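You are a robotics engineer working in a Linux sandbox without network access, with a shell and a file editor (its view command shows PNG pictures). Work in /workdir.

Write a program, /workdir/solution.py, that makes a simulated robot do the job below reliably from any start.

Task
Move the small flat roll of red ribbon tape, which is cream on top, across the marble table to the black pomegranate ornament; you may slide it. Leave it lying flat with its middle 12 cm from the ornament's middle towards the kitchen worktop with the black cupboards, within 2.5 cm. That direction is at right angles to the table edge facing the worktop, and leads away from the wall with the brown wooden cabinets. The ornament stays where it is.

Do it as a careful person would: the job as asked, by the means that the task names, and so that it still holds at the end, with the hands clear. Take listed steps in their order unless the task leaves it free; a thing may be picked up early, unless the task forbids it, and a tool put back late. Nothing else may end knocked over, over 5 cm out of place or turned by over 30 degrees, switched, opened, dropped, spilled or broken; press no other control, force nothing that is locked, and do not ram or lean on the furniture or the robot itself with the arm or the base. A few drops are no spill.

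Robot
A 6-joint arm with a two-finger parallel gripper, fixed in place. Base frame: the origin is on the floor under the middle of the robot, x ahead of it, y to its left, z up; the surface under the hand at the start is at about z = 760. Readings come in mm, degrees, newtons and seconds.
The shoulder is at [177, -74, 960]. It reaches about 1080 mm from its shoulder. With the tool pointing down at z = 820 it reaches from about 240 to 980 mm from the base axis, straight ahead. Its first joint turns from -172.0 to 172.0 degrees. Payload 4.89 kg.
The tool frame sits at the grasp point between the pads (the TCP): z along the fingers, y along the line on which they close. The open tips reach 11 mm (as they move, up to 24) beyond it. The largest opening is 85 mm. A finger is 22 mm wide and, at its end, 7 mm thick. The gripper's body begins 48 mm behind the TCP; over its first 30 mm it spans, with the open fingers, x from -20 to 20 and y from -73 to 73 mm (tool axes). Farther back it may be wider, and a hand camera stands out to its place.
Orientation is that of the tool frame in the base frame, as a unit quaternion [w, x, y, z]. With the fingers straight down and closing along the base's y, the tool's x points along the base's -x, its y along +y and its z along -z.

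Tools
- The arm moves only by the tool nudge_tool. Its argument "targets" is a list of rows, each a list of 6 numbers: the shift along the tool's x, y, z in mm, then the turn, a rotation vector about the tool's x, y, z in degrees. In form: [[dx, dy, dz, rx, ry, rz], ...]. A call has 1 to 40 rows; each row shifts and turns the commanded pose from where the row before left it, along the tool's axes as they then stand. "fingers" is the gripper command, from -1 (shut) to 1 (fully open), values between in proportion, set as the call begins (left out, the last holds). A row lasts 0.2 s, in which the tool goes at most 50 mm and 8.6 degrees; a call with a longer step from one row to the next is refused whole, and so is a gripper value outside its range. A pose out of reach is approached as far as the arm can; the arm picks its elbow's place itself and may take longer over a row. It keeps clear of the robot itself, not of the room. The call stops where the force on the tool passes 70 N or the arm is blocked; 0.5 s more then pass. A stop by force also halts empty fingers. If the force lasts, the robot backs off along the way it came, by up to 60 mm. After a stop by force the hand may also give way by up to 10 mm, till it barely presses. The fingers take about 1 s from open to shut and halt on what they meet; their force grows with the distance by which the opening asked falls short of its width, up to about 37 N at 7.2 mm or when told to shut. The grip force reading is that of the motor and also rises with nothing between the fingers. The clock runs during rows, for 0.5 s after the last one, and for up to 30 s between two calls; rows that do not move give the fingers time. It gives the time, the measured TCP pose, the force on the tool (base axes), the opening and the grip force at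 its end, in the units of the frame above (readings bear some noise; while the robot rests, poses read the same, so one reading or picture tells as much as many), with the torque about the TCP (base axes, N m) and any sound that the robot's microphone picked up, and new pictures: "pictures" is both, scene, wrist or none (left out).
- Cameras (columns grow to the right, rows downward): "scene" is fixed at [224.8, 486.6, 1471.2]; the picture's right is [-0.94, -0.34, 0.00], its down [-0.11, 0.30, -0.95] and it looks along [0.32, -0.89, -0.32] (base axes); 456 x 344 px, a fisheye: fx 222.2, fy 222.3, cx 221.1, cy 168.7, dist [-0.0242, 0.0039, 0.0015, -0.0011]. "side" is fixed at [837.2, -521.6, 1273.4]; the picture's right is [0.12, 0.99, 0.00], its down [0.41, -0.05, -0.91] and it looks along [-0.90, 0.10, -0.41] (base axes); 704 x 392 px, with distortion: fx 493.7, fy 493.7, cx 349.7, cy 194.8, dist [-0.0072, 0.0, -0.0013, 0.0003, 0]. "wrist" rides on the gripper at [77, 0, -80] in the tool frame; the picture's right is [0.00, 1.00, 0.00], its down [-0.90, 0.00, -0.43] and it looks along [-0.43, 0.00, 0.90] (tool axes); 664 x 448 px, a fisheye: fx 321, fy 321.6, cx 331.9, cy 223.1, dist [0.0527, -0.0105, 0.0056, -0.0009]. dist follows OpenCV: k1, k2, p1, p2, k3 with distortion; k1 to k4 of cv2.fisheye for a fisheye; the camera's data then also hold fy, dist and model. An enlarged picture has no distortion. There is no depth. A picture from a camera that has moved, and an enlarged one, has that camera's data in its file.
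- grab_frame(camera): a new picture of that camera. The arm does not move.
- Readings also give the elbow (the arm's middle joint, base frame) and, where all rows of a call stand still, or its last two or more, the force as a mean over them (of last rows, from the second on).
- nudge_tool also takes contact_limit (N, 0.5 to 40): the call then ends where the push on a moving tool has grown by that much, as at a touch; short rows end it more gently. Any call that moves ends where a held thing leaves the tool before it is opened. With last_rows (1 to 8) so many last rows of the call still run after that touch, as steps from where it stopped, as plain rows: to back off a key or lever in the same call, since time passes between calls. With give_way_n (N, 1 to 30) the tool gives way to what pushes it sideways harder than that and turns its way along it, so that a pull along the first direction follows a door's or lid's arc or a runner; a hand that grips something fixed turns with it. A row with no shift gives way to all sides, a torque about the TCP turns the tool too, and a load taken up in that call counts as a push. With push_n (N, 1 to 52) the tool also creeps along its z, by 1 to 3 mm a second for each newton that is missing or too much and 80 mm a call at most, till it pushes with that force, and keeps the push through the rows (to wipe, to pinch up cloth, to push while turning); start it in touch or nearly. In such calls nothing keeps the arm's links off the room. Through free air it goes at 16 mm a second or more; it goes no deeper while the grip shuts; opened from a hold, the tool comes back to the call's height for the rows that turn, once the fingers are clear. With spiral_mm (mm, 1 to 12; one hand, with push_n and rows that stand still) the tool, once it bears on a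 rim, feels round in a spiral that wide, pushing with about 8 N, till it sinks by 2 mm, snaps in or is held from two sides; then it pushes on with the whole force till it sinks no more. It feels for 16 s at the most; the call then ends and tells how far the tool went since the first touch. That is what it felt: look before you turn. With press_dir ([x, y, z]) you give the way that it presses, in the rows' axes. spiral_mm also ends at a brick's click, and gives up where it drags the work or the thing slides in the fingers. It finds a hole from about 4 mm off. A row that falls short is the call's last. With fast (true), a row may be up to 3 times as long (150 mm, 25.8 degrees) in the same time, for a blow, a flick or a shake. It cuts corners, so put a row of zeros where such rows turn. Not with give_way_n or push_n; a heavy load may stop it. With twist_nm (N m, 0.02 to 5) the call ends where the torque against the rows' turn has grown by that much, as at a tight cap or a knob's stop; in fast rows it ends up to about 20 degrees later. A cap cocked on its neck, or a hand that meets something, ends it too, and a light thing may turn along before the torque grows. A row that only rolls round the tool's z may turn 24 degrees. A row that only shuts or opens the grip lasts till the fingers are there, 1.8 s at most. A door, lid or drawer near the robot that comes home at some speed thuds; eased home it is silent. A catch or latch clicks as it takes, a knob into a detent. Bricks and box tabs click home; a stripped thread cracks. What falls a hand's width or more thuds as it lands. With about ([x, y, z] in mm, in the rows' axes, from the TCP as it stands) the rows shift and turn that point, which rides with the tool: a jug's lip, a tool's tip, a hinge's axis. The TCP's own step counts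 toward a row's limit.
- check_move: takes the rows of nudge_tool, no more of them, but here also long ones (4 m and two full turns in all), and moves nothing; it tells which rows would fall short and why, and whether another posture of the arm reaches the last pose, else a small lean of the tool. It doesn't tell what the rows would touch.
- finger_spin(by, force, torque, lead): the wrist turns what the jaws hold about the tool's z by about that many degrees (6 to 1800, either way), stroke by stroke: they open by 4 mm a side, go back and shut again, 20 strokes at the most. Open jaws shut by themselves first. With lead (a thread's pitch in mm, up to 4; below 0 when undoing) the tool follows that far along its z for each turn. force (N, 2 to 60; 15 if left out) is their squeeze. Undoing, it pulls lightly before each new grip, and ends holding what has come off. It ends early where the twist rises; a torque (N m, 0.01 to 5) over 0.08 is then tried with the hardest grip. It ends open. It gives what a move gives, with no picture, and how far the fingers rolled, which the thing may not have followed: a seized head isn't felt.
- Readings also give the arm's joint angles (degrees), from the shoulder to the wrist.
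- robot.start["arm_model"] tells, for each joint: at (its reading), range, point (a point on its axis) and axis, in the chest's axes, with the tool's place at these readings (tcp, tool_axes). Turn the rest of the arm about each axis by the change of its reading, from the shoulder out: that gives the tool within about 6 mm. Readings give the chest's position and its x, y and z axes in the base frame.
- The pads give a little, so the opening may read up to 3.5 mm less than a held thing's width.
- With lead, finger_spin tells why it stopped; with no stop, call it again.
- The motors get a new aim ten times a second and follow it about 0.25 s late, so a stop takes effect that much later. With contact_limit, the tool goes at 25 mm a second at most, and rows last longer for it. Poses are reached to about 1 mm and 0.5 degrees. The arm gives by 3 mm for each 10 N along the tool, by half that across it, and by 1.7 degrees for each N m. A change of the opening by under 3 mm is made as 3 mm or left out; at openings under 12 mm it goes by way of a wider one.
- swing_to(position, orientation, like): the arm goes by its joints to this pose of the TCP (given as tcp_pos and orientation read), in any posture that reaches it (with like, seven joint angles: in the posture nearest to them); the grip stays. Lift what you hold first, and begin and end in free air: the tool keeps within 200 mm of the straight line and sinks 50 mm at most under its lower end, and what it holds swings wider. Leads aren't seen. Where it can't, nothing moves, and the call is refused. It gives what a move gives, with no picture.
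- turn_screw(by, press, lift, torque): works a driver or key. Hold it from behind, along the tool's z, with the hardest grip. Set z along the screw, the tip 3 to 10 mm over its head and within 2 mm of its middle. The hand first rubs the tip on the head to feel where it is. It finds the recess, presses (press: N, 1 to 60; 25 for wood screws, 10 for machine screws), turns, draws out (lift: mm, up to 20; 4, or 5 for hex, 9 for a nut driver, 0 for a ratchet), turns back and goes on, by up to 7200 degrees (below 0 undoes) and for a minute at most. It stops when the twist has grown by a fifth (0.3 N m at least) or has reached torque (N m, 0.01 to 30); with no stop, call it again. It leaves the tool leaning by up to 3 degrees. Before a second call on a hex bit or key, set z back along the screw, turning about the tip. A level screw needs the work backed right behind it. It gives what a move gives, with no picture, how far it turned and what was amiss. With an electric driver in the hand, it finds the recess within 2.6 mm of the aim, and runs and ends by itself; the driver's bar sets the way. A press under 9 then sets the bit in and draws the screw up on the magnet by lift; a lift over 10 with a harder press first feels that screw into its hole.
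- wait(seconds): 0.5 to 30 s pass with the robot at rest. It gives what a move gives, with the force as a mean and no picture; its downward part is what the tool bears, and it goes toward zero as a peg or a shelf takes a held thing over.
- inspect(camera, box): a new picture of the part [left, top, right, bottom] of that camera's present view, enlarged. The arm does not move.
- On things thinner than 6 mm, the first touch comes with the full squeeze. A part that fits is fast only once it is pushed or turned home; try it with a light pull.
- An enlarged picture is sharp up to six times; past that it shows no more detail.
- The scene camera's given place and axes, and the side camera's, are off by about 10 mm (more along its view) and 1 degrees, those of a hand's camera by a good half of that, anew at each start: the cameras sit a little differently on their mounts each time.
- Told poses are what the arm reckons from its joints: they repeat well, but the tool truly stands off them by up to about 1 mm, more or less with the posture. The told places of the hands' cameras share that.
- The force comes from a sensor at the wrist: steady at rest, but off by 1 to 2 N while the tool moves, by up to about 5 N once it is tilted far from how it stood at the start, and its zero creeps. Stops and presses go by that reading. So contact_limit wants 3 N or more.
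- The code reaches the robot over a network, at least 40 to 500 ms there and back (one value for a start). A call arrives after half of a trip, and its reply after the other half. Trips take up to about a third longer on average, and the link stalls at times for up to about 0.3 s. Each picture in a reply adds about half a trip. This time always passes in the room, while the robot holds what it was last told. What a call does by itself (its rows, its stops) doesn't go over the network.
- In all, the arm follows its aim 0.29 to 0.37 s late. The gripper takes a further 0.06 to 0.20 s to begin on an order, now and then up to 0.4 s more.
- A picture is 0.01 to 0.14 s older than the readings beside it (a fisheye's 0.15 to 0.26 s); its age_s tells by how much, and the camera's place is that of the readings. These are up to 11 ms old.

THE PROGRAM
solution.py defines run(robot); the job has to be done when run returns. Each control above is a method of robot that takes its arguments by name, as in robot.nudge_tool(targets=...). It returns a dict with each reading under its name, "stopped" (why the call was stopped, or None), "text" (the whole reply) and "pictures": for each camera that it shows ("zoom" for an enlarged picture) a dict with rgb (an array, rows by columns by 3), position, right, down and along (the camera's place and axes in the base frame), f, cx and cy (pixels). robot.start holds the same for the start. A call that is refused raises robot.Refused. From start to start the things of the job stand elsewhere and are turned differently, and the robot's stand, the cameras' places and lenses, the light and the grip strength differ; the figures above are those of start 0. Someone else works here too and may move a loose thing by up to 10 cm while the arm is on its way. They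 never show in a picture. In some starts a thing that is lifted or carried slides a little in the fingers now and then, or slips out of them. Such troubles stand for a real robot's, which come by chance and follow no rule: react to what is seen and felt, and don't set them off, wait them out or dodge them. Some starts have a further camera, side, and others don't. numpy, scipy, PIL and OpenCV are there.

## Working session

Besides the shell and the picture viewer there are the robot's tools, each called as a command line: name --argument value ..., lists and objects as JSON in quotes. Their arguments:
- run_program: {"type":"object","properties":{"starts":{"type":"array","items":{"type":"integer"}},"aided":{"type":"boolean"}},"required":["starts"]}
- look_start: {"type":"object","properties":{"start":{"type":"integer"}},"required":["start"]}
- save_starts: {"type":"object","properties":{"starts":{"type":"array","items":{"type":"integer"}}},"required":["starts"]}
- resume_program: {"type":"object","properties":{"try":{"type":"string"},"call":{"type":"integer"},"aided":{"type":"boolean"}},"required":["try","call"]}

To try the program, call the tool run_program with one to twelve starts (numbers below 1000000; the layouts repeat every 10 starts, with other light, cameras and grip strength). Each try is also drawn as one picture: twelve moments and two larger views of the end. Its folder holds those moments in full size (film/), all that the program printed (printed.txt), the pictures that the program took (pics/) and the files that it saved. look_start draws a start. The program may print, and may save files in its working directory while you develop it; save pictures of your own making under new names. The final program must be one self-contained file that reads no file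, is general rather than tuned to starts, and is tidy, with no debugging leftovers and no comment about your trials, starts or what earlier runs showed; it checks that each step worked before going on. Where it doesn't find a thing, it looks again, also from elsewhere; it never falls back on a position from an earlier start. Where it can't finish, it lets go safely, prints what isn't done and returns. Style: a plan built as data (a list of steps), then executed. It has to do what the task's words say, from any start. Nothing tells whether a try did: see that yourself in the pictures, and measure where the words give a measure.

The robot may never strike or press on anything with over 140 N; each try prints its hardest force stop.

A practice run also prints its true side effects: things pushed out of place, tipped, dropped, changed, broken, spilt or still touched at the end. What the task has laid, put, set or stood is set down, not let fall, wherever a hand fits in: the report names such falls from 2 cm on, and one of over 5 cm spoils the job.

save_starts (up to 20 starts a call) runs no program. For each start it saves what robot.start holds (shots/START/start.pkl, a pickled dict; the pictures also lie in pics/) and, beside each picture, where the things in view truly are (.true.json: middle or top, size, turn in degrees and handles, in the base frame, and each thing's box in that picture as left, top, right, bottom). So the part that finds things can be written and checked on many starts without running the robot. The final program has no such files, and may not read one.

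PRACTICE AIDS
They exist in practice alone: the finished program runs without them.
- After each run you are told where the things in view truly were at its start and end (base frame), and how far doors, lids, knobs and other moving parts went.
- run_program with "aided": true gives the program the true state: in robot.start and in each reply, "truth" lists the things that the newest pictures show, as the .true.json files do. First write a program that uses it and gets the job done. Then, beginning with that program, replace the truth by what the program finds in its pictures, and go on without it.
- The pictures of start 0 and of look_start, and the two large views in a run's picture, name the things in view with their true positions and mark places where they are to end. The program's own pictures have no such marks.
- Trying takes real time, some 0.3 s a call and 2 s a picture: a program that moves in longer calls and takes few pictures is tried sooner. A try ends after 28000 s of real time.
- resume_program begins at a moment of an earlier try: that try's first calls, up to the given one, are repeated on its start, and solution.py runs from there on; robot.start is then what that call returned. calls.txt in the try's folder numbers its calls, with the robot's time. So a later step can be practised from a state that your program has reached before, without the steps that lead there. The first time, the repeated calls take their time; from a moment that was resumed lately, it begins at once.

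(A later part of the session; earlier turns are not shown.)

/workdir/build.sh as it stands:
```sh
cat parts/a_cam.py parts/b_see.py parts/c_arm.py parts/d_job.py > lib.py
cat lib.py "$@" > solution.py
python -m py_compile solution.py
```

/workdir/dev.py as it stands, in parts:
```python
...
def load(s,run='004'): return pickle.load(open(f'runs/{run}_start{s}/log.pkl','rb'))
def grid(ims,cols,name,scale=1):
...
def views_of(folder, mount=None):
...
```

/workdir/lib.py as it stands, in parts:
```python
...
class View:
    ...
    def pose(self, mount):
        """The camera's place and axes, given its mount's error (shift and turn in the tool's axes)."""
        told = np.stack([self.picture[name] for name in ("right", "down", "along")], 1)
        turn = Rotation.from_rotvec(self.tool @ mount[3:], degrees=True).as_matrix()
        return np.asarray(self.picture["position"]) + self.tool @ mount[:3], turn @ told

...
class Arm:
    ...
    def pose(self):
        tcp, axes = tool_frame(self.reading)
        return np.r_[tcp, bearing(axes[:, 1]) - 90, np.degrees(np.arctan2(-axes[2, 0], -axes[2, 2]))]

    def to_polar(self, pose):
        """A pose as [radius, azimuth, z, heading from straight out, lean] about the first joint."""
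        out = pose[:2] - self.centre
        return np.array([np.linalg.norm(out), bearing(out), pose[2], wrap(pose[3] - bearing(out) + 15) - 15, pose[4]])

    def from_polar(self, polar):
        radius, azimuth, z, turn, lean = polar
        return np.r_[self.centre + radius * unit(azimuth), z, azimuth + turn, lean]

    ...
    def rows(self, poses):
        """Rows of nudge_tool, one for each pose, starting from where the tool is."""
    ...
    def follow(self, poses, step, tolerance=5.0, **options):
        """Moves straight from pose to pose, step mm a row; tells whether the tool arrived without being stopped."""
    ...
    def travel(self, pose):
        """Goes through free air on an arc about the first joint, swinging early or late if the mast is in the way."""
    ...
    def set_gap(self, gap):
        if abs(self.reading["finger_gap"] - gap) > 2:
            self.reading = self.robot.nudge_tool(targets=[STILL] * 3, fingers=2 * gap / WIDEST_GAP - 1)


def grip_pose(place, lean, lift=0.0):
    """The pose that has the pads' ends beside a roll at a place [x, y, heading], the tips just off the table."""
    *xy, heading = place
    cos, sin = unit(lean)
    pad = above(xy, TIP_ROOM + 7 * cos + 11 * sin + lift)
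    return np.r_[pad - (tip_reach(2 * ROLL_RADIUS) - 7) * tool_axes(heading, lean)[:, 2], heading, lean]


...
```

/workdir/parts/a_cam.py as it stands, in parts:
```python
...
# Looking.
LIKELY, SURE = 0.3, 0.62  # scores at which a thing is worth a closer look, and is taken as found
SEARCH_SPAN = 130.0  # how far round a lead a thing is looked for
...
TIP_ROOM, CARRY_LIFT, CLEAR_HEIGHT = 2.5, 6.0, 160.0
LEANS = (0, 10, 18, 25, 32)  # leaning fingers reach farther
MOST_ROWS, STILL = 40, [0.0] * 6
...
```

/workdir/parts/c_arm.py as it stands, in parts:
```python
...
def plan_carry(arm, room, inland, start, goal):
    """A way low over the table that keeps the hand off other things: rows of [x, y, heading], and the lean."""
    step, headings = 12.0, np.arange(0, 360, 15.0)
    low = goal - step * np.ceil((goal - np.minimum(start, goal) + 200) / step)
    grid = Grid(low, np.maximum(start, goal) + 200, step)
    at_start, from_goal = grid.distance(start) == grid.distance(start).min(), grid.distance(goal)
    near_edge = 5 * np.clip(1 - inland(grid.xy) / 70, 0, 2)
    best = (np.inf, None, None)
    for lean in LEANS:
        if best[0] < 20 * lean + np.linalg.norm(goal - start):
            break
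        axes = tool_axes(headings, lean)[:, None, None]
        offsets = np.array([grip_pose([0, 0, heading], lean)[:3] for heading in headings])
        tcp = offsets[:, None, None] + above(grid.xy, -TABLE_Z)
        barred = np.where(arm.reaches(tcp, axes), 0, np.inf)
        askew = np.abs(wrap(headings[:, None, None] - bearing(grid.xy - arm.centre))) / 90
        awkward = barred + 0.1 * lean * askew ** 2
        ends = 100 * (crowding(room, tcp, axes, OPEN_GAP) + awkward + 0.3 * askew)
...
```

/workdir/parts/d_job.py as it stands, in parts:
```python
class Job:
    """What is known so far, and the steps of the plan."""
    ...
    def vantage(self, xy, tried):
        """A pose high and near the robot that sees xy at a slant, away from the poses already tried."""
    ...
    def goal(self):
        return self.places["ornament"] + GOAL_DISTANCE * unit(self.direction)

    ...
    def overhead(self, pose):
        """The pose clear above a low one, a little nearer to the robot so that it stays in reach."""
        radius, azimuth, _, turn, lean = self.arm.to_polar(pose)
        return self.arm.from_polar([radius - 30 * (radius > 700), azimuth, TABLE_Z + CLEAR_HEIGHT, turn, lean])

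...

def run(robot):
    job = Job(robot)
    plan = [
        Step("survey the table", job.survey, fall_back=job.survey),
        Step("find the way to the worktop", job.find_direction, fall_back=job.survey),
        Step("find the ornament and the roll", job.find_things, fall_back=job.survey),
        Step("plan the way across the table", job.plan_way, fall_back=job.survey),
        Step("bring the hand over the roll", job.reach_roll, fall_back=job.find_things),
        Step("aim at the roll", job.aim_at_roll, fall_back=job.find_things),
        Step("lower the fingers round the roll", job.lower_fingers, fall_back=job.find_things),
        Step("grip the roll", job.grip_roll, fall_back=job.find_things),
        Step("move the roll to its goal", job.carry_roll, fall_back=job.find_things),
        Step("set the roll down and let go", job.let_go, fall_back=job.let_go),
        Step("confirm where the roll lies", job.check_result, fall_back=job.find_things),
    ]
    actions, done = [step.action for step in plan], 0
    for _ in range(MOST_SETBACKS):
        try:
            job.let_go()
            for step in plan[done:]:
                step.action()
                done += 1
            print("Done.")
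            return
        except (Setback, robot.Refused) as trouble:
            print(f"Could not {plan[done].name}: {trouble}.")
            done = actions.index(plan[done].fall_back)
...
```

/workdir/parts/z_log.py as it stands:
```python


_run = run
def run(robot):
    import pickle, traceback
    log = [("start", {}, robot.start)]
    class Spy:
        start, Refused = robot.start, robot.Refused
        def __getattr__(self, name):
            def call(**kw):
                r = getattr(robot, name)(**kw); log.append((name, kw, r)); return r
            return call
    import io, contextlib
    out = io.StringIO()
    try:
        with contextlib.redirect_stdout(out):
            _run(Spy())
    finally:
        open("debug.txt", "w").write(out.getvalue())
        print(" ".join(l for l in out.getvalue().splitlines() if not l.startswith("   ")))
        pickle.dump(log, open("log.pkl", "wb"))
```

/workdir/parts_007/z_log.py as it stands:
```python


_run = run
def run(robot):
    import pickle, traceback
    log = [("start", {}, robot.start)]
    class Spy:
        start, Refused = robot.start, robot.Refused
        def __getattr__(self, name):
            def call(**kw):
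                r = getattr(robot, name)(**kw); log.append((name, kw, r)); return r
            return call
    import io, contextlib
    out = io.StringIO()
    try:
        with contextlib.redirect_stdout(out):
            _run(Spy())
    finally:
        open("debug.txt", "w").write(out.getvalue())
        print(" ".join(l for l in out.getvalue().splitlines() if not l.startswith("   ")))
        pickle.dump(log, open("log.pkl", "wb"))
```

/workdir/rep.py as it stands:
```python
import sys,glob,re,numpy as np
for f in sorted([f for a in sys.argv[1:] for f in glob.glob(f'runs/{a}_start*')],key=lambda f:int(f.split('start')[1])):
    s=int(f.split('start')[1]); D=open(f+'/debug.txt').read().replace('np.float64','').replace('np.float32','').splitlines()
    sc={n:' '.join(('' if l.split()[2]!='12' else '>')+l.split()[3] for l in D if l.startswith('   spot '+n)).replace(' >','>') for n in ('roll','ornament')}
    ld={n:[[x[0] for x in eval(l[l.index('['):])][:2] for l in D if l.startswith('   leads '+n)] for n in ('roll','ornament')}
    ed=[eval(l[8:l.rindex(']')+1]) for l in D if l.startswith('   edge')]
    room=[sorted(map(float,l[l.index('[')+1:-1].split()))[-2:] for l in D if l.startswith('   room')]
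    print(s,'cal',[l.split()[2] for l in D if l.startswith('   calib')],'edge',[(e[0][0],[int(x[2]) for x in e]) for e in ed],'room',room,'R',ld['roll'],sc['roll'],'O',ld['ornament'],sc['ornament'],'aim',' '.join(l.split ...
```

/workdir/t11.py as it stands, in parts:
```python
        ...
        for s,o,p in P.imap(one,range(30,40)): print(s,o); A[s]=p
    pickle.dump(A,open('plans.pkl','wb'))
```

```bash
cd /workdir && python - <<'E'
import pickle
A=pickle.load(open('plans.pkl','rb'))
P={s:[(p.round(1).tolist(),l) for p,l in v] for s,v in A.items()}
open('parts/z_reach.py','w').write('\nPLANS='+repr(P)+'''
def run(robot):
    job=Job(robot); arm=job.arm
    def route(a,b):
        a,b=arm.to_polar(a),arm.to_polar(b); c=np.abs(b-a); n=int(max(c[1]/10,c[3]/45,c[0]/130))+1
        return [arm.from_polar(p) for p in np.linspace(a,b,n+1)[1:]]
    for s,plans in PLANS.items():
        arm.travel(job.vantage(np.array(plans[0][0][0][:2]),[])); bad=0
        for path,lean in plans:
            path=np.array(path); G=[grip_pose(p,lean) for p in path]
            end=job.vantage(path[-1,:2],[])
            poses=route(arm.pose(),job.overhead(G[0]))+[grip_pose(path[0],lean,80),G[0]]+G[::-3][::-1]+[grip_pose(path[-1],lean,80),job.overhead(G[-1])]+route(job.overhead(G[-1]),end)
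            try: t=robot.check_move(targets=arm.rows(poses))['text']
            except robot.Refused as e: t='short refused '+str(e)
            if 'short' in t:
                bad+=1
                if bad<4: print(s,lean,path[0],len(route(arm.pose(),job.overhead(G[0]))),len(poses),t[:170])
        print(s,'bad',bad,'of',len(plans))
''')
E
sh build.sh parts/z_reach.py
```

```text
(no output)
```

run_program --starts '[1,9]' --aided true

```text
start 1: the program ran to its end; ended at 63 s after 240 calls; force stops 0; side effects: none; picture: runs/010_start1/film.png
truly, at the start (base frame, mm): ribbon reel middle [322.0, -397.0, 768.0], turned 52.0 degrees; marble table top [129.0, -1073.0, 760.0], turned 45.0 degrees
truly, at the end (base frame, mm): ribbon reel middle [322.0, -397.0, 768.0], turned 52.0 degrees; marble table top [129.0, -1073.0, 760.0], turned 45.0 degrees
30 bad 0 of 25
31 bad 0 of 17
32 bad 0 of 25
33 bad 0 of 25
34 bad 0 of 22
35 bad 0 of 25
36 bad 0 of 23
37 bad 0 of 16
38 bad 0 of 25
39 bad 0 of 17

start 9: the program ran to its end; ended at 108 s after 240 calls; force stops 0; side effects: none; picture: runs/010_start9/film.png
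truly, at the start (base frame, mm): ribbon reel middle [282.0, -325.0, 768.0], turned -76.0 degrees; pomegranate ornament middle [210.0, -960.0, 798.0], turned 45.0 degrees; rose middle [-310.0, -1177.0, 985.0], turned 83.0 degrees; rose middle [-245.0, -1219.0, 986.0], turned 53.0 degrees
truly, at the end (base frame, mm): ribbon reel middle [282.0, -325.0, 768.0], turned -76.0 degrees
30 bad 0 of 25
31 bad 0 of 17
32 bad 0 of 25
33 bad 0 of 25
34 bad 0 of 22
35 bad 0 of 25
36 bad 0 of 23
37 bad 0 of 16
38 bad 0 of 25
39 bad 0 of 17
```

```bash
cd /workdir && sh build.sh parts/z_log.py && rm -rf runs/00[2356]_*
```

```text
(no output)
```

run_program --starts '[1040,2151,3262,4373,5484,6595,7606,8717,9828,10939,11046,12159]'

```text
start 1040: the program ran to its end; ended at 140 s after 81 calls; force stops 0; side effects: none; picture: runs/011_start1040/film.png
truly, at the start (base frame, mm): ribbon reel middle [291.0, -395.0, 768.0], turned 46.0 degrees; marble table top [164.0, -967.0, 760.0], turned 45.0 degrees
truly, at the end (base frame, mm): ribbon reel middle [184.0, -692.0, 768.0], turned 46.0 degrees; marble table top [164.0, -967.0, 760.0], turned 45.0 degrees; pomegranate ornament middle [98.0, -776.0, 798.0], turned 45.0 degrees
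truly, parts that move: pomegranate press lever turns from 0 (shut) to 115 (open) degrees: -0 at the start, -0 to -0 on the way, -0 at the end; pomegranate press ram slides from 0 (shut) to 55 (open) mm: 0 at the start, 0 to 0 on the way, 0 at the end
The roll lies flat, 2 mm from its goal. Done.

start 2151: the program ran to its end; ended at 176 s after 100 calls; force stops 0; side effects: none; picture: runs/011_start2151/film.png
truly, at the start (base frame, mm): ribbon reel middle [322.0, -397.0, 768.0], turned 52.0 degrees; marble table top [129.0, -1073.0, 760.0], turned 45.0 degrees
truly, at the end (base frame, mm): ribbon reel middle [136.0, -766.0, 768.0], turned 100.0 degrees; marble table top [129.0, -1073.0, 760.0], turned 45.0 degrees; pomegranate ornament middle [52.0, -850.0, 798.0], turned 45.0 degrees
truly, parts that move: pomegranate press lever turns from 0 (shut) to 115 (open) degrees: -0 at the start, -0 to -0 on the way, -0 at the end; pomegranate press ram slides from 0 (shut) to 55 (open) mm: 0 at the start, 0 to 0 on the way, 0 at the end
Could not aim at the roll: the roll is no longer where it was seen. The roll lies flat, 0 mm from its goal. Done.

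start 3262: the program ran to its end; ended at 153 s after 99 calls; force stops 0; side effects: none; picture: runs/011_start3262/film.png
truly, at the start (base frame, mm): ribbon reel middle [375.0, -595.0, 768.0], turned 72.0 degrees; marble table top [200.0, -1073.0, 760.0], turned 45.0 degrees
truly, at the end (base frame, mm): ribbon reel middle [67.0, -974.0, 768.0], turned 48.0 degrees; marble table top [200.0, -1073.0, 760.0], turned 45.0 degrees
truly, parts that move: pomegranate press lever turns from 0 (shut) to 115 (open) degrees: -0 at the start, -0 to -0 on the way, -0 at the end; nut cracker lever turns from 0 (shut) to 75 (open) degrees: -0 at the start, -0 to -0 on the way, -0 at the end
Could not aim at the roll: the roll is no longer where it was seen. The roll lies flat, 2 mm from its goal. Done.

start 4373: the program ran to its end; ended at 122 s after 81 calls; force stops 0; side effects: none; picture: runs/011_start4373/film.png
truly, at the start (base frame, mm): ribbon reel middle [329.0, -631.0, 768.0], turned -102.0 degrees; marble table top [164.0, -1038.0, 760.0], turned 45.0 degrees; pomegranate ornament middle [-31.0, -891.0, 798.0], turned 45.0 degrees
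truly, at the end (base frame, mm): ribbon reel middle [53.0, -809.0, 768.0], turned -102.0 degrees; marble table top [164.0, -1038.0, 760.0], turned 45.0 degrees; pomegranate ornament middle [-31.0, -891.0, 798.0], turned 45.0 degrees; pomegranate half middle [375.0, -863.0, 780.0], turned 45.0 degrees
truly, parts that move: pomegranate press lever turns from 0 (shut) to 115 (open) degrees: -0 at the start, -0 to -0 on the way, -0 at the end; pomegranate press ram slides from 0 (shut) to 55 (open) mm: 0 at the start, 0 to 0 on the way, 0 at the end
The roll lies flat, 5 mm from its goal. Done.

start 5484: the program ran to its end; ended at 150 s after 99 calls; force stops 0; side effects: none; picture: runs/011_start5484/film.png
truly, at the start (base frame, mm): ribbon reel middle [288.0, -700.0, 768.0], turned 112.0 degrees; marble table top [129.0, -1002.0, 760.0], turned 45.0 degrees; pomegranate half middle [339.0, -827.0, 780.0], turned 45.0 degrees; pomegranate half middle [421.0, -781.0, 780.0], turned 45.0 degrees
truly, at the end (base frame, mm): ribbon reel middle [63.0, -904.0, 768.0], turned 39.0 degrees; marble table top [129.0, -1002.0, 760.0], turned 45.0 degrees
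truly, parts that move: pomegranate press lever turns from 0 (shut) to 115 (open) degrees: -0 at the start, -0 to -0 on the way, -0 at the end; pomegranate press ram slides from 0 (shut) to 55 (open) mm: 0 at the start, 0 to 0 on the way, 0 at the end; nut cracker lever turns from 0 (shut) to 75 (open) degrees: -0 at the start, -0 to -0 on the way, -0 at the end
Could not aim at the roll: the roll is no longer where it was seen. The roll lies flat, 1 mm from its goal. Done.

start 6595: the program ran to its end; ended at 143 s after 82 calls; force stops 0; side effects: none; picture: runs/011_start6595/film.png
truly, at the start (base frame, mm): ribbon reel middle [615.0, 297.0, 768.0], turned -48.0 degrees; marble table top [950.0, -218.0, 760.0], turned 90.0 degrees
truly, at the end (base frame, mm): ribbon reel middle [900.0, -427.0, 768.0], turned -126.0 degrees; marble table top [950.0, -218.0, 760.0], turned 90.0 degrees; rose middle [789.0, -685.0, 986.0], turned 98.0 degrees; rose middle [713.0, -702.0, 985.0], turned 128.0 degrees
truly, parts that move: nut cracker lever turns from 0 (shut) to 75 (open) degrees: -0 at the start, -0 to -0 on the way, -0 at the end
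The roll lies flat, 1 mm from its goal. Done.

start 7606: the program ran to its end; ended at 119 s after 81 calls; force stops 0; side effects: none; picture: runs/011_start7606/film.png
truly, at the start (base frame, mm): ribbon reel middle [203.0, -844.0, 768.0], turned 121.0 degrees; marble table top [235.0, -1038.0, 760.0], turned 45.0 degrees; pomegranate ornament middle [83.0, -861.0, 798.0], turned 45.0 degrees
truly, at the end (base frame, mm): ribbon reel middle [169.0, -778.0, 768.0], turned 121.0 degrees; marble table top [235.0, -1038.0, 760.0], turned 45.0 degrees; pomegranate ornament middle [83.0, -861.0, 798.0], turned 45.0 degrees
truly, parts that move: pomegranate press lever turns from 0 (shut) to 115 (open) degrees: -0 at the start, -0 to -0 on the way, -0 at the end; nut cracker lever turns from 0 (shut) to 75 (open) degrees: -0 at the start, -0 to -0 on the way, -0 at the end
The roll lies flat, 3 mm from its goal. Done.

start 8717: the program ran to its end; ended at 133 s after 81 calls; force stops 0; side effects: none; picture: runs/011_start8717/film.png
truly, at the start (base frame, mm): ribbon reel middle [342.0, -777.0, 768.0], turned 148.0 degrees; marble table top [164.0, -1038.0, 760.0], turned 45.0 degrees; pomegranate half middle [456.0, -817.0, 780.0], turned 45.0 degrees
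truly, at the end (base frame, mm): ribbon reel middle [98.0, -782.0, 768.0], turned 118.0 degrees; marble table top [164.0, -1038.0, 760.0], turned 45.0 degrees; pomegranate ornament middle [14.0, -864.0, 798.0], turned 45.0 degrees
truly, parts that move: pomegranate press lever turns from 0 (shut) to 115 (open) degrees: -0 at the start, -0 to -0 on the way, -0 at the end; pomegranate press ram slides from 0 (shut) to 55 (open) mm: 0 at the start, 0 to 0 on the way, 0 at the end; nut cracker lever turns from 0 (shut) to 75 (open) degrees: -0 at the start, -0 to -0 on the way, -0 at the end
The roll lies flat, 3 mm from its goal. Done.

start 9828: the program ran to its end; ended at 155 s after 81 calls; force stops 0; side effects: none; picture: runs/011_start9828/film.png
truly, at the start (base frame, mm): ribbon reel middle [330.0, -501.0, 768.0], turned 128.0 degrees; marble table top [129.0, -1002.0, 760.0], turned 45.0 degrees
truly, at the end (base frame, mm): ribbon reel middle [166.0, -666.0, 768.0], turned 128.0 degrees; marble table top [129.0, -1002.0, 760.0], turned 45.0 degrees; pomegranate ornament middle [82.0, -750.0, 798.0], turned 45.0 degrees
truly, parts that move: pomegranate press lever turns from 0 (shut) to 115 (open) degrees: -0 at the start, -0 to -0 on the way, -0 at the end; pomegranate press ram slides from 0 (shut) to 55 (open) mm: 0 at the start, 0 to 0 on the way, 0 at the end
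The roll lies flat, 2 mm from its goal. Done.

start 10939: the program ran to its end; ended at 148 s after 82 calls; force stops 0; side effects: none; picture: runs/011_start10939/film.png
truly, at the start (base frame, mm): ribbon reel middle [282.0, -325.0, 768.0], turned -76.0 degrees; marble table top [200.0, -1002.0, 760.0], turned 45.0 degrees; pomegranate half middle [410.0, -827.0, 780.0], turned 45.0 degrees; pomegranate half middle [491.0, -781.0, 780.0], turned 45.0 degrees; pressed pomegranate peel middle [544.0, -856.0, 770.0], turned 45.0 degrees; pomegranate ornament middle [210.0, -960.0, 798.0], turned 45.0 degrees
truly, at the end (base frame, mm): ribbon reel middle [295.0, -875.0, 768.0], turned -136.0 degrees
truly, parts that move: pomegranate press lever turns from 0 (shut) to 115 (open) degrees: -0 at the start, -0 to -0 on the way, -0 at the end; pomegranate press ram slides from 0 (shut) to 55 (open) mm: 0 at the start, 0 to 0 on the way, 0 at the end; nut cracker lever turns from 0 (shut) to 75 (open) degrees: -0 at the start, -0 to -0 on the way, -0 at the end
The roll lies flat, 0 mm from its goal. Done.

start 11046: the program ran to its end; ended at 153 s after 99 calls; force stops 0; side effects: none; picture: runs/011_start11046/film.png
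truly, at the start (base frame, mm): ribbon reel middle [203.0, -844.0, 768.0], turned 121.0 degrees; marble table top [235.0, -1038.0, 760.0], turned 45.0 degrees; pomegranate ornament middle [83.0, -861.0, 798.0], turned 45.0 degrees
truly, at the end (base frame, mm): ribbon reel middle [168.0, -777.0, 768.0], turned 118.0 degrees; marble table top [235.0, -1038.0, 760.0], turned 45.0 degrees; pomegranate ornament middle [83.0, -861.0, 798.0], turned 45.0 degrees
truly, parts that move: pomegranate press lever turns from 0 (shut) to 115 (open) degrees: -0 at the start, -0 to -0 on the way, -0 at the end; nut cracker lever turns from 0 (shut) to 75 (open) degrees: -0 at the start, -0 to -0 on the way, -0 at the end
Could not aim at the roll: the roll is no longer where it was seen. The roll lies flat, 1 mm from its goal. Done.

start 12159: the program ran to its end; ended at 154 s after 82 calls; force stops 0; side effects: none; picture: runs/011_start12159/film.png
truly, at the start (base frame, mm): ribbon reel middle [282.0, -325.0, 768.0], turned -76.0 degrees; rose middle [-310.0, -1177.0, 985.0], turned 83.0 degrees; rose middle [-245.0, -1219.0, 986.0], turned 53.0 degrees
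truly, at the end (base frame, mm): ribbon reel middle [294.0, -874.0, 768.0], turned -134.0 degrees
truly, parts that move: pomegranate press lever turns from 0 (shut) to 115 (open) degrees: -0 at the start, -0 to -0 on the way, -0 at the end; pomegranate press ram slides from 0 (shut) to 55 (open) mm: 0 at the start, 0 to 0 on the way, 0 at the end; nut cracker lever turns from 0 (shut) to 75 (open) degrees: -0 at the start, -0 to -0 on the way, -0 at the end
The roll lies flat, 1 mm from its goal. Done.
```

```bash
cd /workdir && python rep.py 011; for f in runs/011_*; do echo $f $(grep hold $f/debug.txt | sed 's/.*\] \([0-9.]*\) \([0-9.]*\) \[.*/\1\/\2/') $(grep down $f/debug.txt | cut -c8-52); done | cut -c15-
```

```text
1040 cal ['61', '753', '1078'] edge [(45.0, [955, 615, 35, 62])] room [[0.11, 1.38]] R [[0.67, 0.36]] 0.95>0.96 0.87>0.89 O [[0.63, 0.51]] 0.65>0.81 0.87>0.92 aim 0.83 lean 0
2151 cal ['50', '640', '910'] edge [(45.0, [1180, 720, 20, 52])] room [[0.18, 1.32]] R [[0.61, 0.35]] 0.97>0.98 0.97>0.97 0.95>0.96 O [[0.67, 0.41]] 0.79>0.87 0.79>0.86 0.8>0.87 aim 0.0 0.85 lean 18 0
3262 cal ['67', '786', '1075'] edge [(45.0, [750, 865, 27, 47])] room [[0.15, 1.34]] R [[0.73, 0.31]] 0.87>0.88 0.89>0.9 0.95>0.96 O [[0.54, 0.29]] 0.74>0.86 0.75>0.85 0.8>0.87 aim 0.0 0.89 lean 18 18
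4373 cal ['55', '714', '1144'] edge [(45.0, [767, 722, 20, 67])] room [[0.16, 1.35]] R [[0.57, 0.34]] 0.88>0.9 0.96>0.98 O [[0.67, 0.25]] 0.75>0.86 0.79>0.93 aim 0.77 lean 0
5484 cal ['53', '766', '1181'] edge [(45.0, [717, 670, 42, 295])] room [[0.15, 1.33]] R [[0.62, 0.37]] 0.78>0.63 0.79>0.71 0.95>0.97 O [[0.7, 0.33]] 0.74>0.82 0.74>0.81 0.73>0.81 aim 0.0 0.76 lean 0 0
6595 cal ['180', '1197', '1737'] edge [(0.0, [35, 560, 775, 352])] room [[0.12, 1.36]] R [[0.84, 0.34]] 0.97>0.97 0.91>0.91 O [[0.58, 0.36]] 0.8>0.81 0.78>0.82 aim 0.8 lean 10
7606 cal ['67', '789', '1154'] edge [(45.0, [877, 907, 32, 77])] room [[0.11, 1.35]] R [[0.71, 0.29]] 0.88>0.89 0.92>0.93 O [[0.54, 0.32]] 0.72>0.85 0.71>0.86 aim 0.85 lean 0
8717 cal ['59', '736', '993'] edge [(45.0, [430, 680, 35, 132])] room [[0.18, 1.36]] R [[0.72, 0.36]] 0.87>0.87 0.88>0.89 O [[0.69, 0.29]] 0.78>0.89 0.79>0.86 aim 0.76 lean 10
9828 cal ['63', '685', '1047'] edge [(45.0, [732, 622, 27, 175])] room [[0.15, 1.33]] R [[0.65, 0.39]] 0.88>0.89 0.92>0.92 O [[0.65, 0.31]] 0.81>0.92 0.85>0.9 aim 0.8 lean 0
10939 cal ['70', '813', '1086'] edge [(45.0, [820, 710, 37, 82])] room [[0.14, 1.39]] R [[0.74, 0.4]] 0.96>0.97 0.93>0.93 O [[0.65, 0.39]] 0.82>0.86 0.83>0.86 aim 0.95 lean 25
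11046 cal ['82', '938', '1344'] edge [(45.0, [885, 755, 107, 60])] room [[0.13, 1.36]] R [[0.84, 0.35]] 0.85>0.86 0.95>0.93 0.93>0.89 O [[0.47, 0.18]] 0.7>0.81 0.69>0.84 0.76>0.83 aim 0.0 0.89 lean 0 0
12159 cal ['70', '820', '1226'] edge [(45.0, [847, 822, 42, 102])] room [[0.12, 1.38]] R [[0.71, 0.39]] 0.96>0.97 0.94>0.94 O [[0.53, 0.31]] 0.82>0.85 0.84>0.86 aim 0.96 lean 32
1040 42.9/22.4 42.9/22.4 42.9/22.4 [183.4, -693.2, 784.2] [0.4, 0.1, 3.0] None
10939 43.2/17.8 43.2/17.5 43.2/17.5 [292.3, -871.0, 786.9] [-0.9, -2.0, 3.7] Non
11046 70.3/0.0 42.9/24.6 42.9/23.8 42.9/23.8 [167.4, -778.0, 783.8] [-0.4, -1.1, 3.6] Non
12159 42.8/16.6 42.8/20.8 42.8/20.8 [291.0, -868.8, 790.6] [2.8, -0.2, 1.0] stop
2151 70.4/0.1 43.2/19.4 43.2/20.1 43.2/20.1 [136.1, -768.0, 783.8] [-0.7, 0.3, 3.7] None
3262 70.4/0.0 43.6/17.3 43.6/17.2 43.6/17.2 [67.4, -970.3, 786.9] [0.1, 0.6, 4.0] None
4373 43.3/21.1 43.3/20.9 43.3/20.9 [53.1, -809.9, 783.8] [1.3, 0.2, 2.1] None
5484 70.4/0.0 43.5/18.3 42.8/17.1 42.8/17.1 [62.8, -904.9, 785.2] [-0.5, 0.0, 0.8] stopp
6595 43.5/20.1 42.9/18.7 42.9/18.7 [899.6, -424.6, 790.6] [0.0, 0.9, 1.1] stopp
7606 42.8/16.2 42.8/17.3 42.8/17.3 [169.0, -777.8, 784.5] [0.2, 0.5, 3.1] None
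8717 43.2/18.4 43.2/17.8 43.2/17.8 [98.1, -782.8, 785.7] [0.3, -0.5, -0.2] stop
9828 42.9/16.9 42.9/16.4 42.9/16.4 [166.3, -666.5, 784.1] [0.2, -0.1, 2.1] None
```

```bash
cd /workdir && sed -i 's/20 \* lean/LEAN_COST * lean/g' parts/c_arm.py && sed -i 's/^LEANS = (0, 10, 18, 25, 32)  # leaning fingers reach farther/LEANS, LEAN_COST = (0, 10, 18, 25, 32), 45.0  # leaning fingers reach farther, but hold less of the roll/' parts/a_cam.py && sh build.sh parts/z_log.py && python t11.py | cut -c1-200 | grep -v "^3[01238]"; python - <<'E'
from dev import *
V=views_of('runs/011_start5484'); Z=[v for v in V if v.kind=='zoom']
V2=views_of('runs/011_start12159'); low=[v for v in V2 if v.tcp[2]<850]
grid([cv2.resize(z.picture['rgb'],(400,400)) for z in (Z[3],Z[7])]+[cv2.resize(low[0].picture['rgb'],(400,270))],3,'a.png')
E
```

```text
34 34/0 34/0 34/0 34/0 34/0 34/0 34/0 32/0 33/0 32/10 34/10 34/0 34/0 34/0 34/0 34/0 34/0 34/0 33/0 34/0 34/0 34/0
35 28/10 28/10 28/10 28/10 28/10 28/10 28/10 28/10 28/10 28/10 28/10 28/10 28/10 28/10 28/10 28/10 28/10 28/10 28/10 28/10 28/10 28/10 28/10 28/10 28/10
36 46/0 32/0 34/0 38/0 47/0 34/0 32/0 34/0 22/0 21/10 22/0 30/0 32/0 34/0 34/0 22/0 13/10 21/18 21/10 34/10 30/0 34/0 34/0
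37 32/0 34/0 34/0 34/0 34/0 34/0 32/0 31/18 35/10 34/0 34/0 34/0 34/0 24/0 34/0 34/0
39 19/0 19/0 19/0 19/0 19/0 19/0 19/0 19/0 19/0 19/0 19/0 19/0 19/0 19/0 19/0 19/0 19/0
```

View /workdir/pics/a.png

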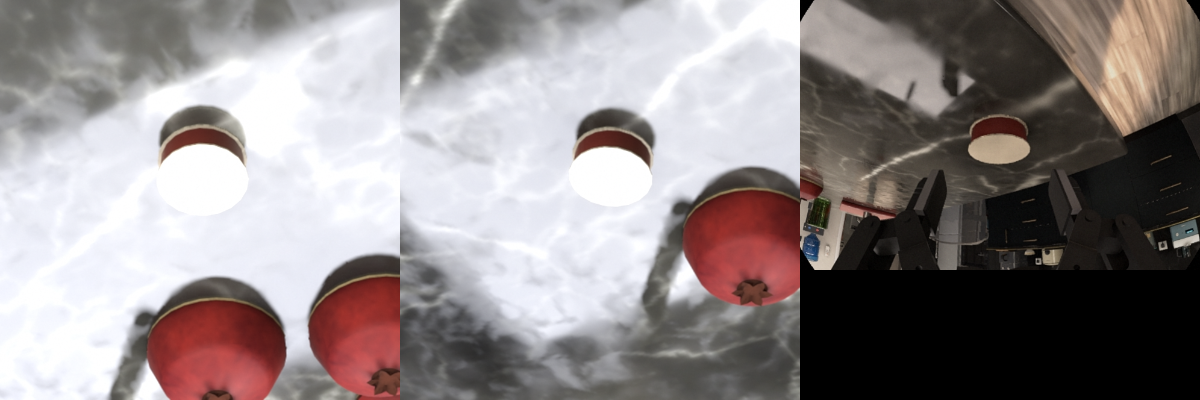

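```bash
cd /workdir && sed -i 's/LIKELY, SURE = 0.3, 0.62/LIKELY, SURE = 0.3, 0.56/' parts/a_cam.py && cat > parts/z_fault.py <<'E'

_carry, _plan = Job.carry_roll, Job.plan_way
def carry_roll(self):
    if not getattr(self, "faulted", False) and len(self.path) > 12:
        self.faulted = True
        h = len(self.path) // 2
        self.arm.follow([grip_pose(p, self.lean, CARRY_LIFT) for p in self.path[:h]], 20)
        self.arm.set_gap(70)
        self.arm.follow([grip_pose(self.path[h - 1], self.lean, 40)] + [grip_pose(p, self.lean, 40) for p in self.path[h:]], 20)
        self.arm.set_gap(38)
        self.path = self.path[-1:]
    _carry(self)
def plan_way(self):
    if not getattr(self, "faulted", False) and np.linalg.norm(self.places["roll"] - self.goal()) < 240:
        self.faulted = True
        self.places["ornament"] = self.places["ornament"] + [0, 60]
    _plan(self)
Job.carry_roll, Job.plan_way = carry_roll, plan_way
E
sh build.sh parts/z_fault.py parts/z_log.py
```

```text
(no output)
```

run_program --starts '[5,9,2,6]' --aided true

```text
start 5: the program ran to its end; ended at 236 s after 143 calls; force stops 0; side effects: none; picture: runs/012_start5/film.png
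truly, at the start (base frame, mm): ribbon reel middle [615.0, 297.0, 768.0], turned -48.0 degrees; marble table top [950.0, -217.0, 760.0], turned 90.0 degrees
truly, at the end (base frame, mm): ribbon reel middle [901.0, -426.0, 768.0], turned -77.0 degrees; marble table top [950.0, -217.0, 760.0], turned 90.0 degrees; rose middle [789.0, -684.0, 986.0], turned 98.0 degrees; rose middle [713.0, -701.0, 985.0], turned 128.0 degrees
truly, parts that move: nut cracker lever turns from 0 (shut) to 75 (open) degrees: -0 at the start, -0 to -0 on the way, -0 at the end; coffee mill crank turns from 0 (shut) to 360 (open) degrees: 0 at the start, 0 to 0 on the way, 0 at the end
Could not move the roll to its goal: the roll slipped out of the fingers. The roll lies flat, 2 mm from its goal. Done.

start 9: the program ran to its end; ended at 286 s after 161 calls; force stops 0; side effects: none; picture: runs/012_start9/film.png
truly, at the start (base frame, mm): ribbon reel middle [282.0, -325.0, 768.0], turned -76.0 degrees; pomegranate ornament middle [210.0, -960.0, 798.0], turned 45.0 degrees; rose middle [-310.0, -1177.0, 985.0], turned 83.0 degrees; rose middle [-245.0, -1219.0, 986.0], turned 53.0 degrees
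truly, at the end (base frame, mm): ribbon reel middle [294.0, -876.0, 768.0], turned 59.0 degrees
truly, parts that move: pomegranate press lever turns from 0 (shut) to 115 (open) degrees: -0 at the start, -0 to -0 on the way, -0 at the end; pomegranate press ram slides from 0 (shut) to 55 (open) mm: 0 at the start, 0 to 0 on the way, 0 at the end; nut cracker lever turns from 0 (shut) to 75 (open) degrees: -0 at the start, -0 to -0 on the way, -0 at the end
Could not aim at the roll: the roll is no longer where it was seen. Could not move the roll to its goal: the roll slipped out of the fingers. The roll lies flat, 1 mm from its goal. Done.

start 2: the program ran to its end; ended at 198 s after 141 calls; force stops 0; side effects: none; picture: runs/012_start2/film.png
truly, at the start (base frame, mm): ribbon reel middle [375.0, -595.0, 768.0], turned 72.0 degrees; marble table top [200.0, -1073.0, 760.0], turned 45.0 degrees
truly, at the end (base frame, mm): ribbon reel middle [70.0, -973.0, 768.0], turned 60.0 degrees; marble table top [200.0, -1073.0, 760.0], turned 45.0 degrees
truly, parts that move: pomegranate press lever turns from 0 (shut) to 115 (open) degrees: -0 at the start, -0 to -0 on the way, -0 at the end; nut cracker lever turns from 0 (shut) to 75 (open) degrees: -0 at the start, -0 to -0 on the way, -0 at the end
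Could not move the roll to its goal: the roll slipped out of the fingers. The roll lies flat, 2 mm from its goal. Done.

start 6: the program ran to its end; ended at 173 s after 99 calls; force stops 0; side effects: none; picture: runs/012_start6/film.png
truly, at the start (base frame, mm): ribbon reel middle [204.0, -844.0, 768.0], turned 121.0 degrees; marble table top [235.0, -1038.0, 760.0], turned 45.0 degrees
truly, at the end (base frame, mm): ribbon reel middle [167.0, -777.0, 768.0], turned 128.0 degrees; marble table top [235.0, -1038.0, 760.0], turned 45.0 degrees; pomegranate ornament middle [83.0, -861.0, 798.0], turned 45.0 degrees
truly, parts that move: pomegranate press lever turns from 0 (shut) to 115 (open) degrees: -0 at the start, -0 to -0 on the way, -0 at the end; nut cracker lever turns from 0 (shut) to 75 (open) degrees: -0 at the start, -0 to -0 on the way, -0 at the end
Could not aim at the roll: the roll is no longer where it was seen. The roll lies flat, 2 mm from its goal. Done.
```

```bash
cd /workdir && grep -h "roll" runs/012_start5/debug.txt | sed 's/np.float64//g' | cut -c1-170
```

```text
   leads roll [((0.8), [615.0, 298.0]), ((0.29), [1184.0, 59.0]), ((0.26), [1184.0, -102.0]), ((0.19), [1185.0, -45.0])]
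   spot roll 130.0 0.97 [615. 299.]
   spot roll 12 0.98 [614.8 299.2]
Could not move the roll to its goal: the roll slipped out of the fingers.
   spot roll 130.0 0.0 [ 769.  -555.4]
   spot roll 130.0 0.0 [ 769.  -555.4]
   spot roll 130.0 0.0 [ 769.  -555.4]
   leads roll [((0.8), [615.0, 298.0]), ((0.3), [1184.0, 59.0]), ((0.27), [1184.0, -102.0]), ((0.2), [1185.0, -58.0])]
   spot roll 130.0 0.0 [484.6 167.6]
   spot roll 130.0 0.42 [1187.    58.9]
   spot roll 12 0.45 [1187.4   58.3]
   spot roll 130.0 0.38 [1186.8  -99.6]
   spot roll 12 0.37 [1187.4  -99.5]
   spot roll 130.0 0.38 [1187.8   61.2]
   spot roll 12 0.39 [1188.1   60.7]
   spot roll 130.0 0.0 [484.6 167.6]
   leads roll [((0.76), [742.0, -55.0]), ((0.32), [1184.0, 58.0]), ((0.27), [1184.0, -104.0]), ((0.21), [1185.0, -51.0])]
   spot roll 130.0 0.89 [743.2 -53.3]
   spot roll 12 0.9 [743.2 -53.2]
   spot roll 130.0 0.9 [ 902.6 -425.8]
   spot roll 12 0.91 [ 902.7 -425.7]
The roll lies flat, 2 mm from its goal.
```

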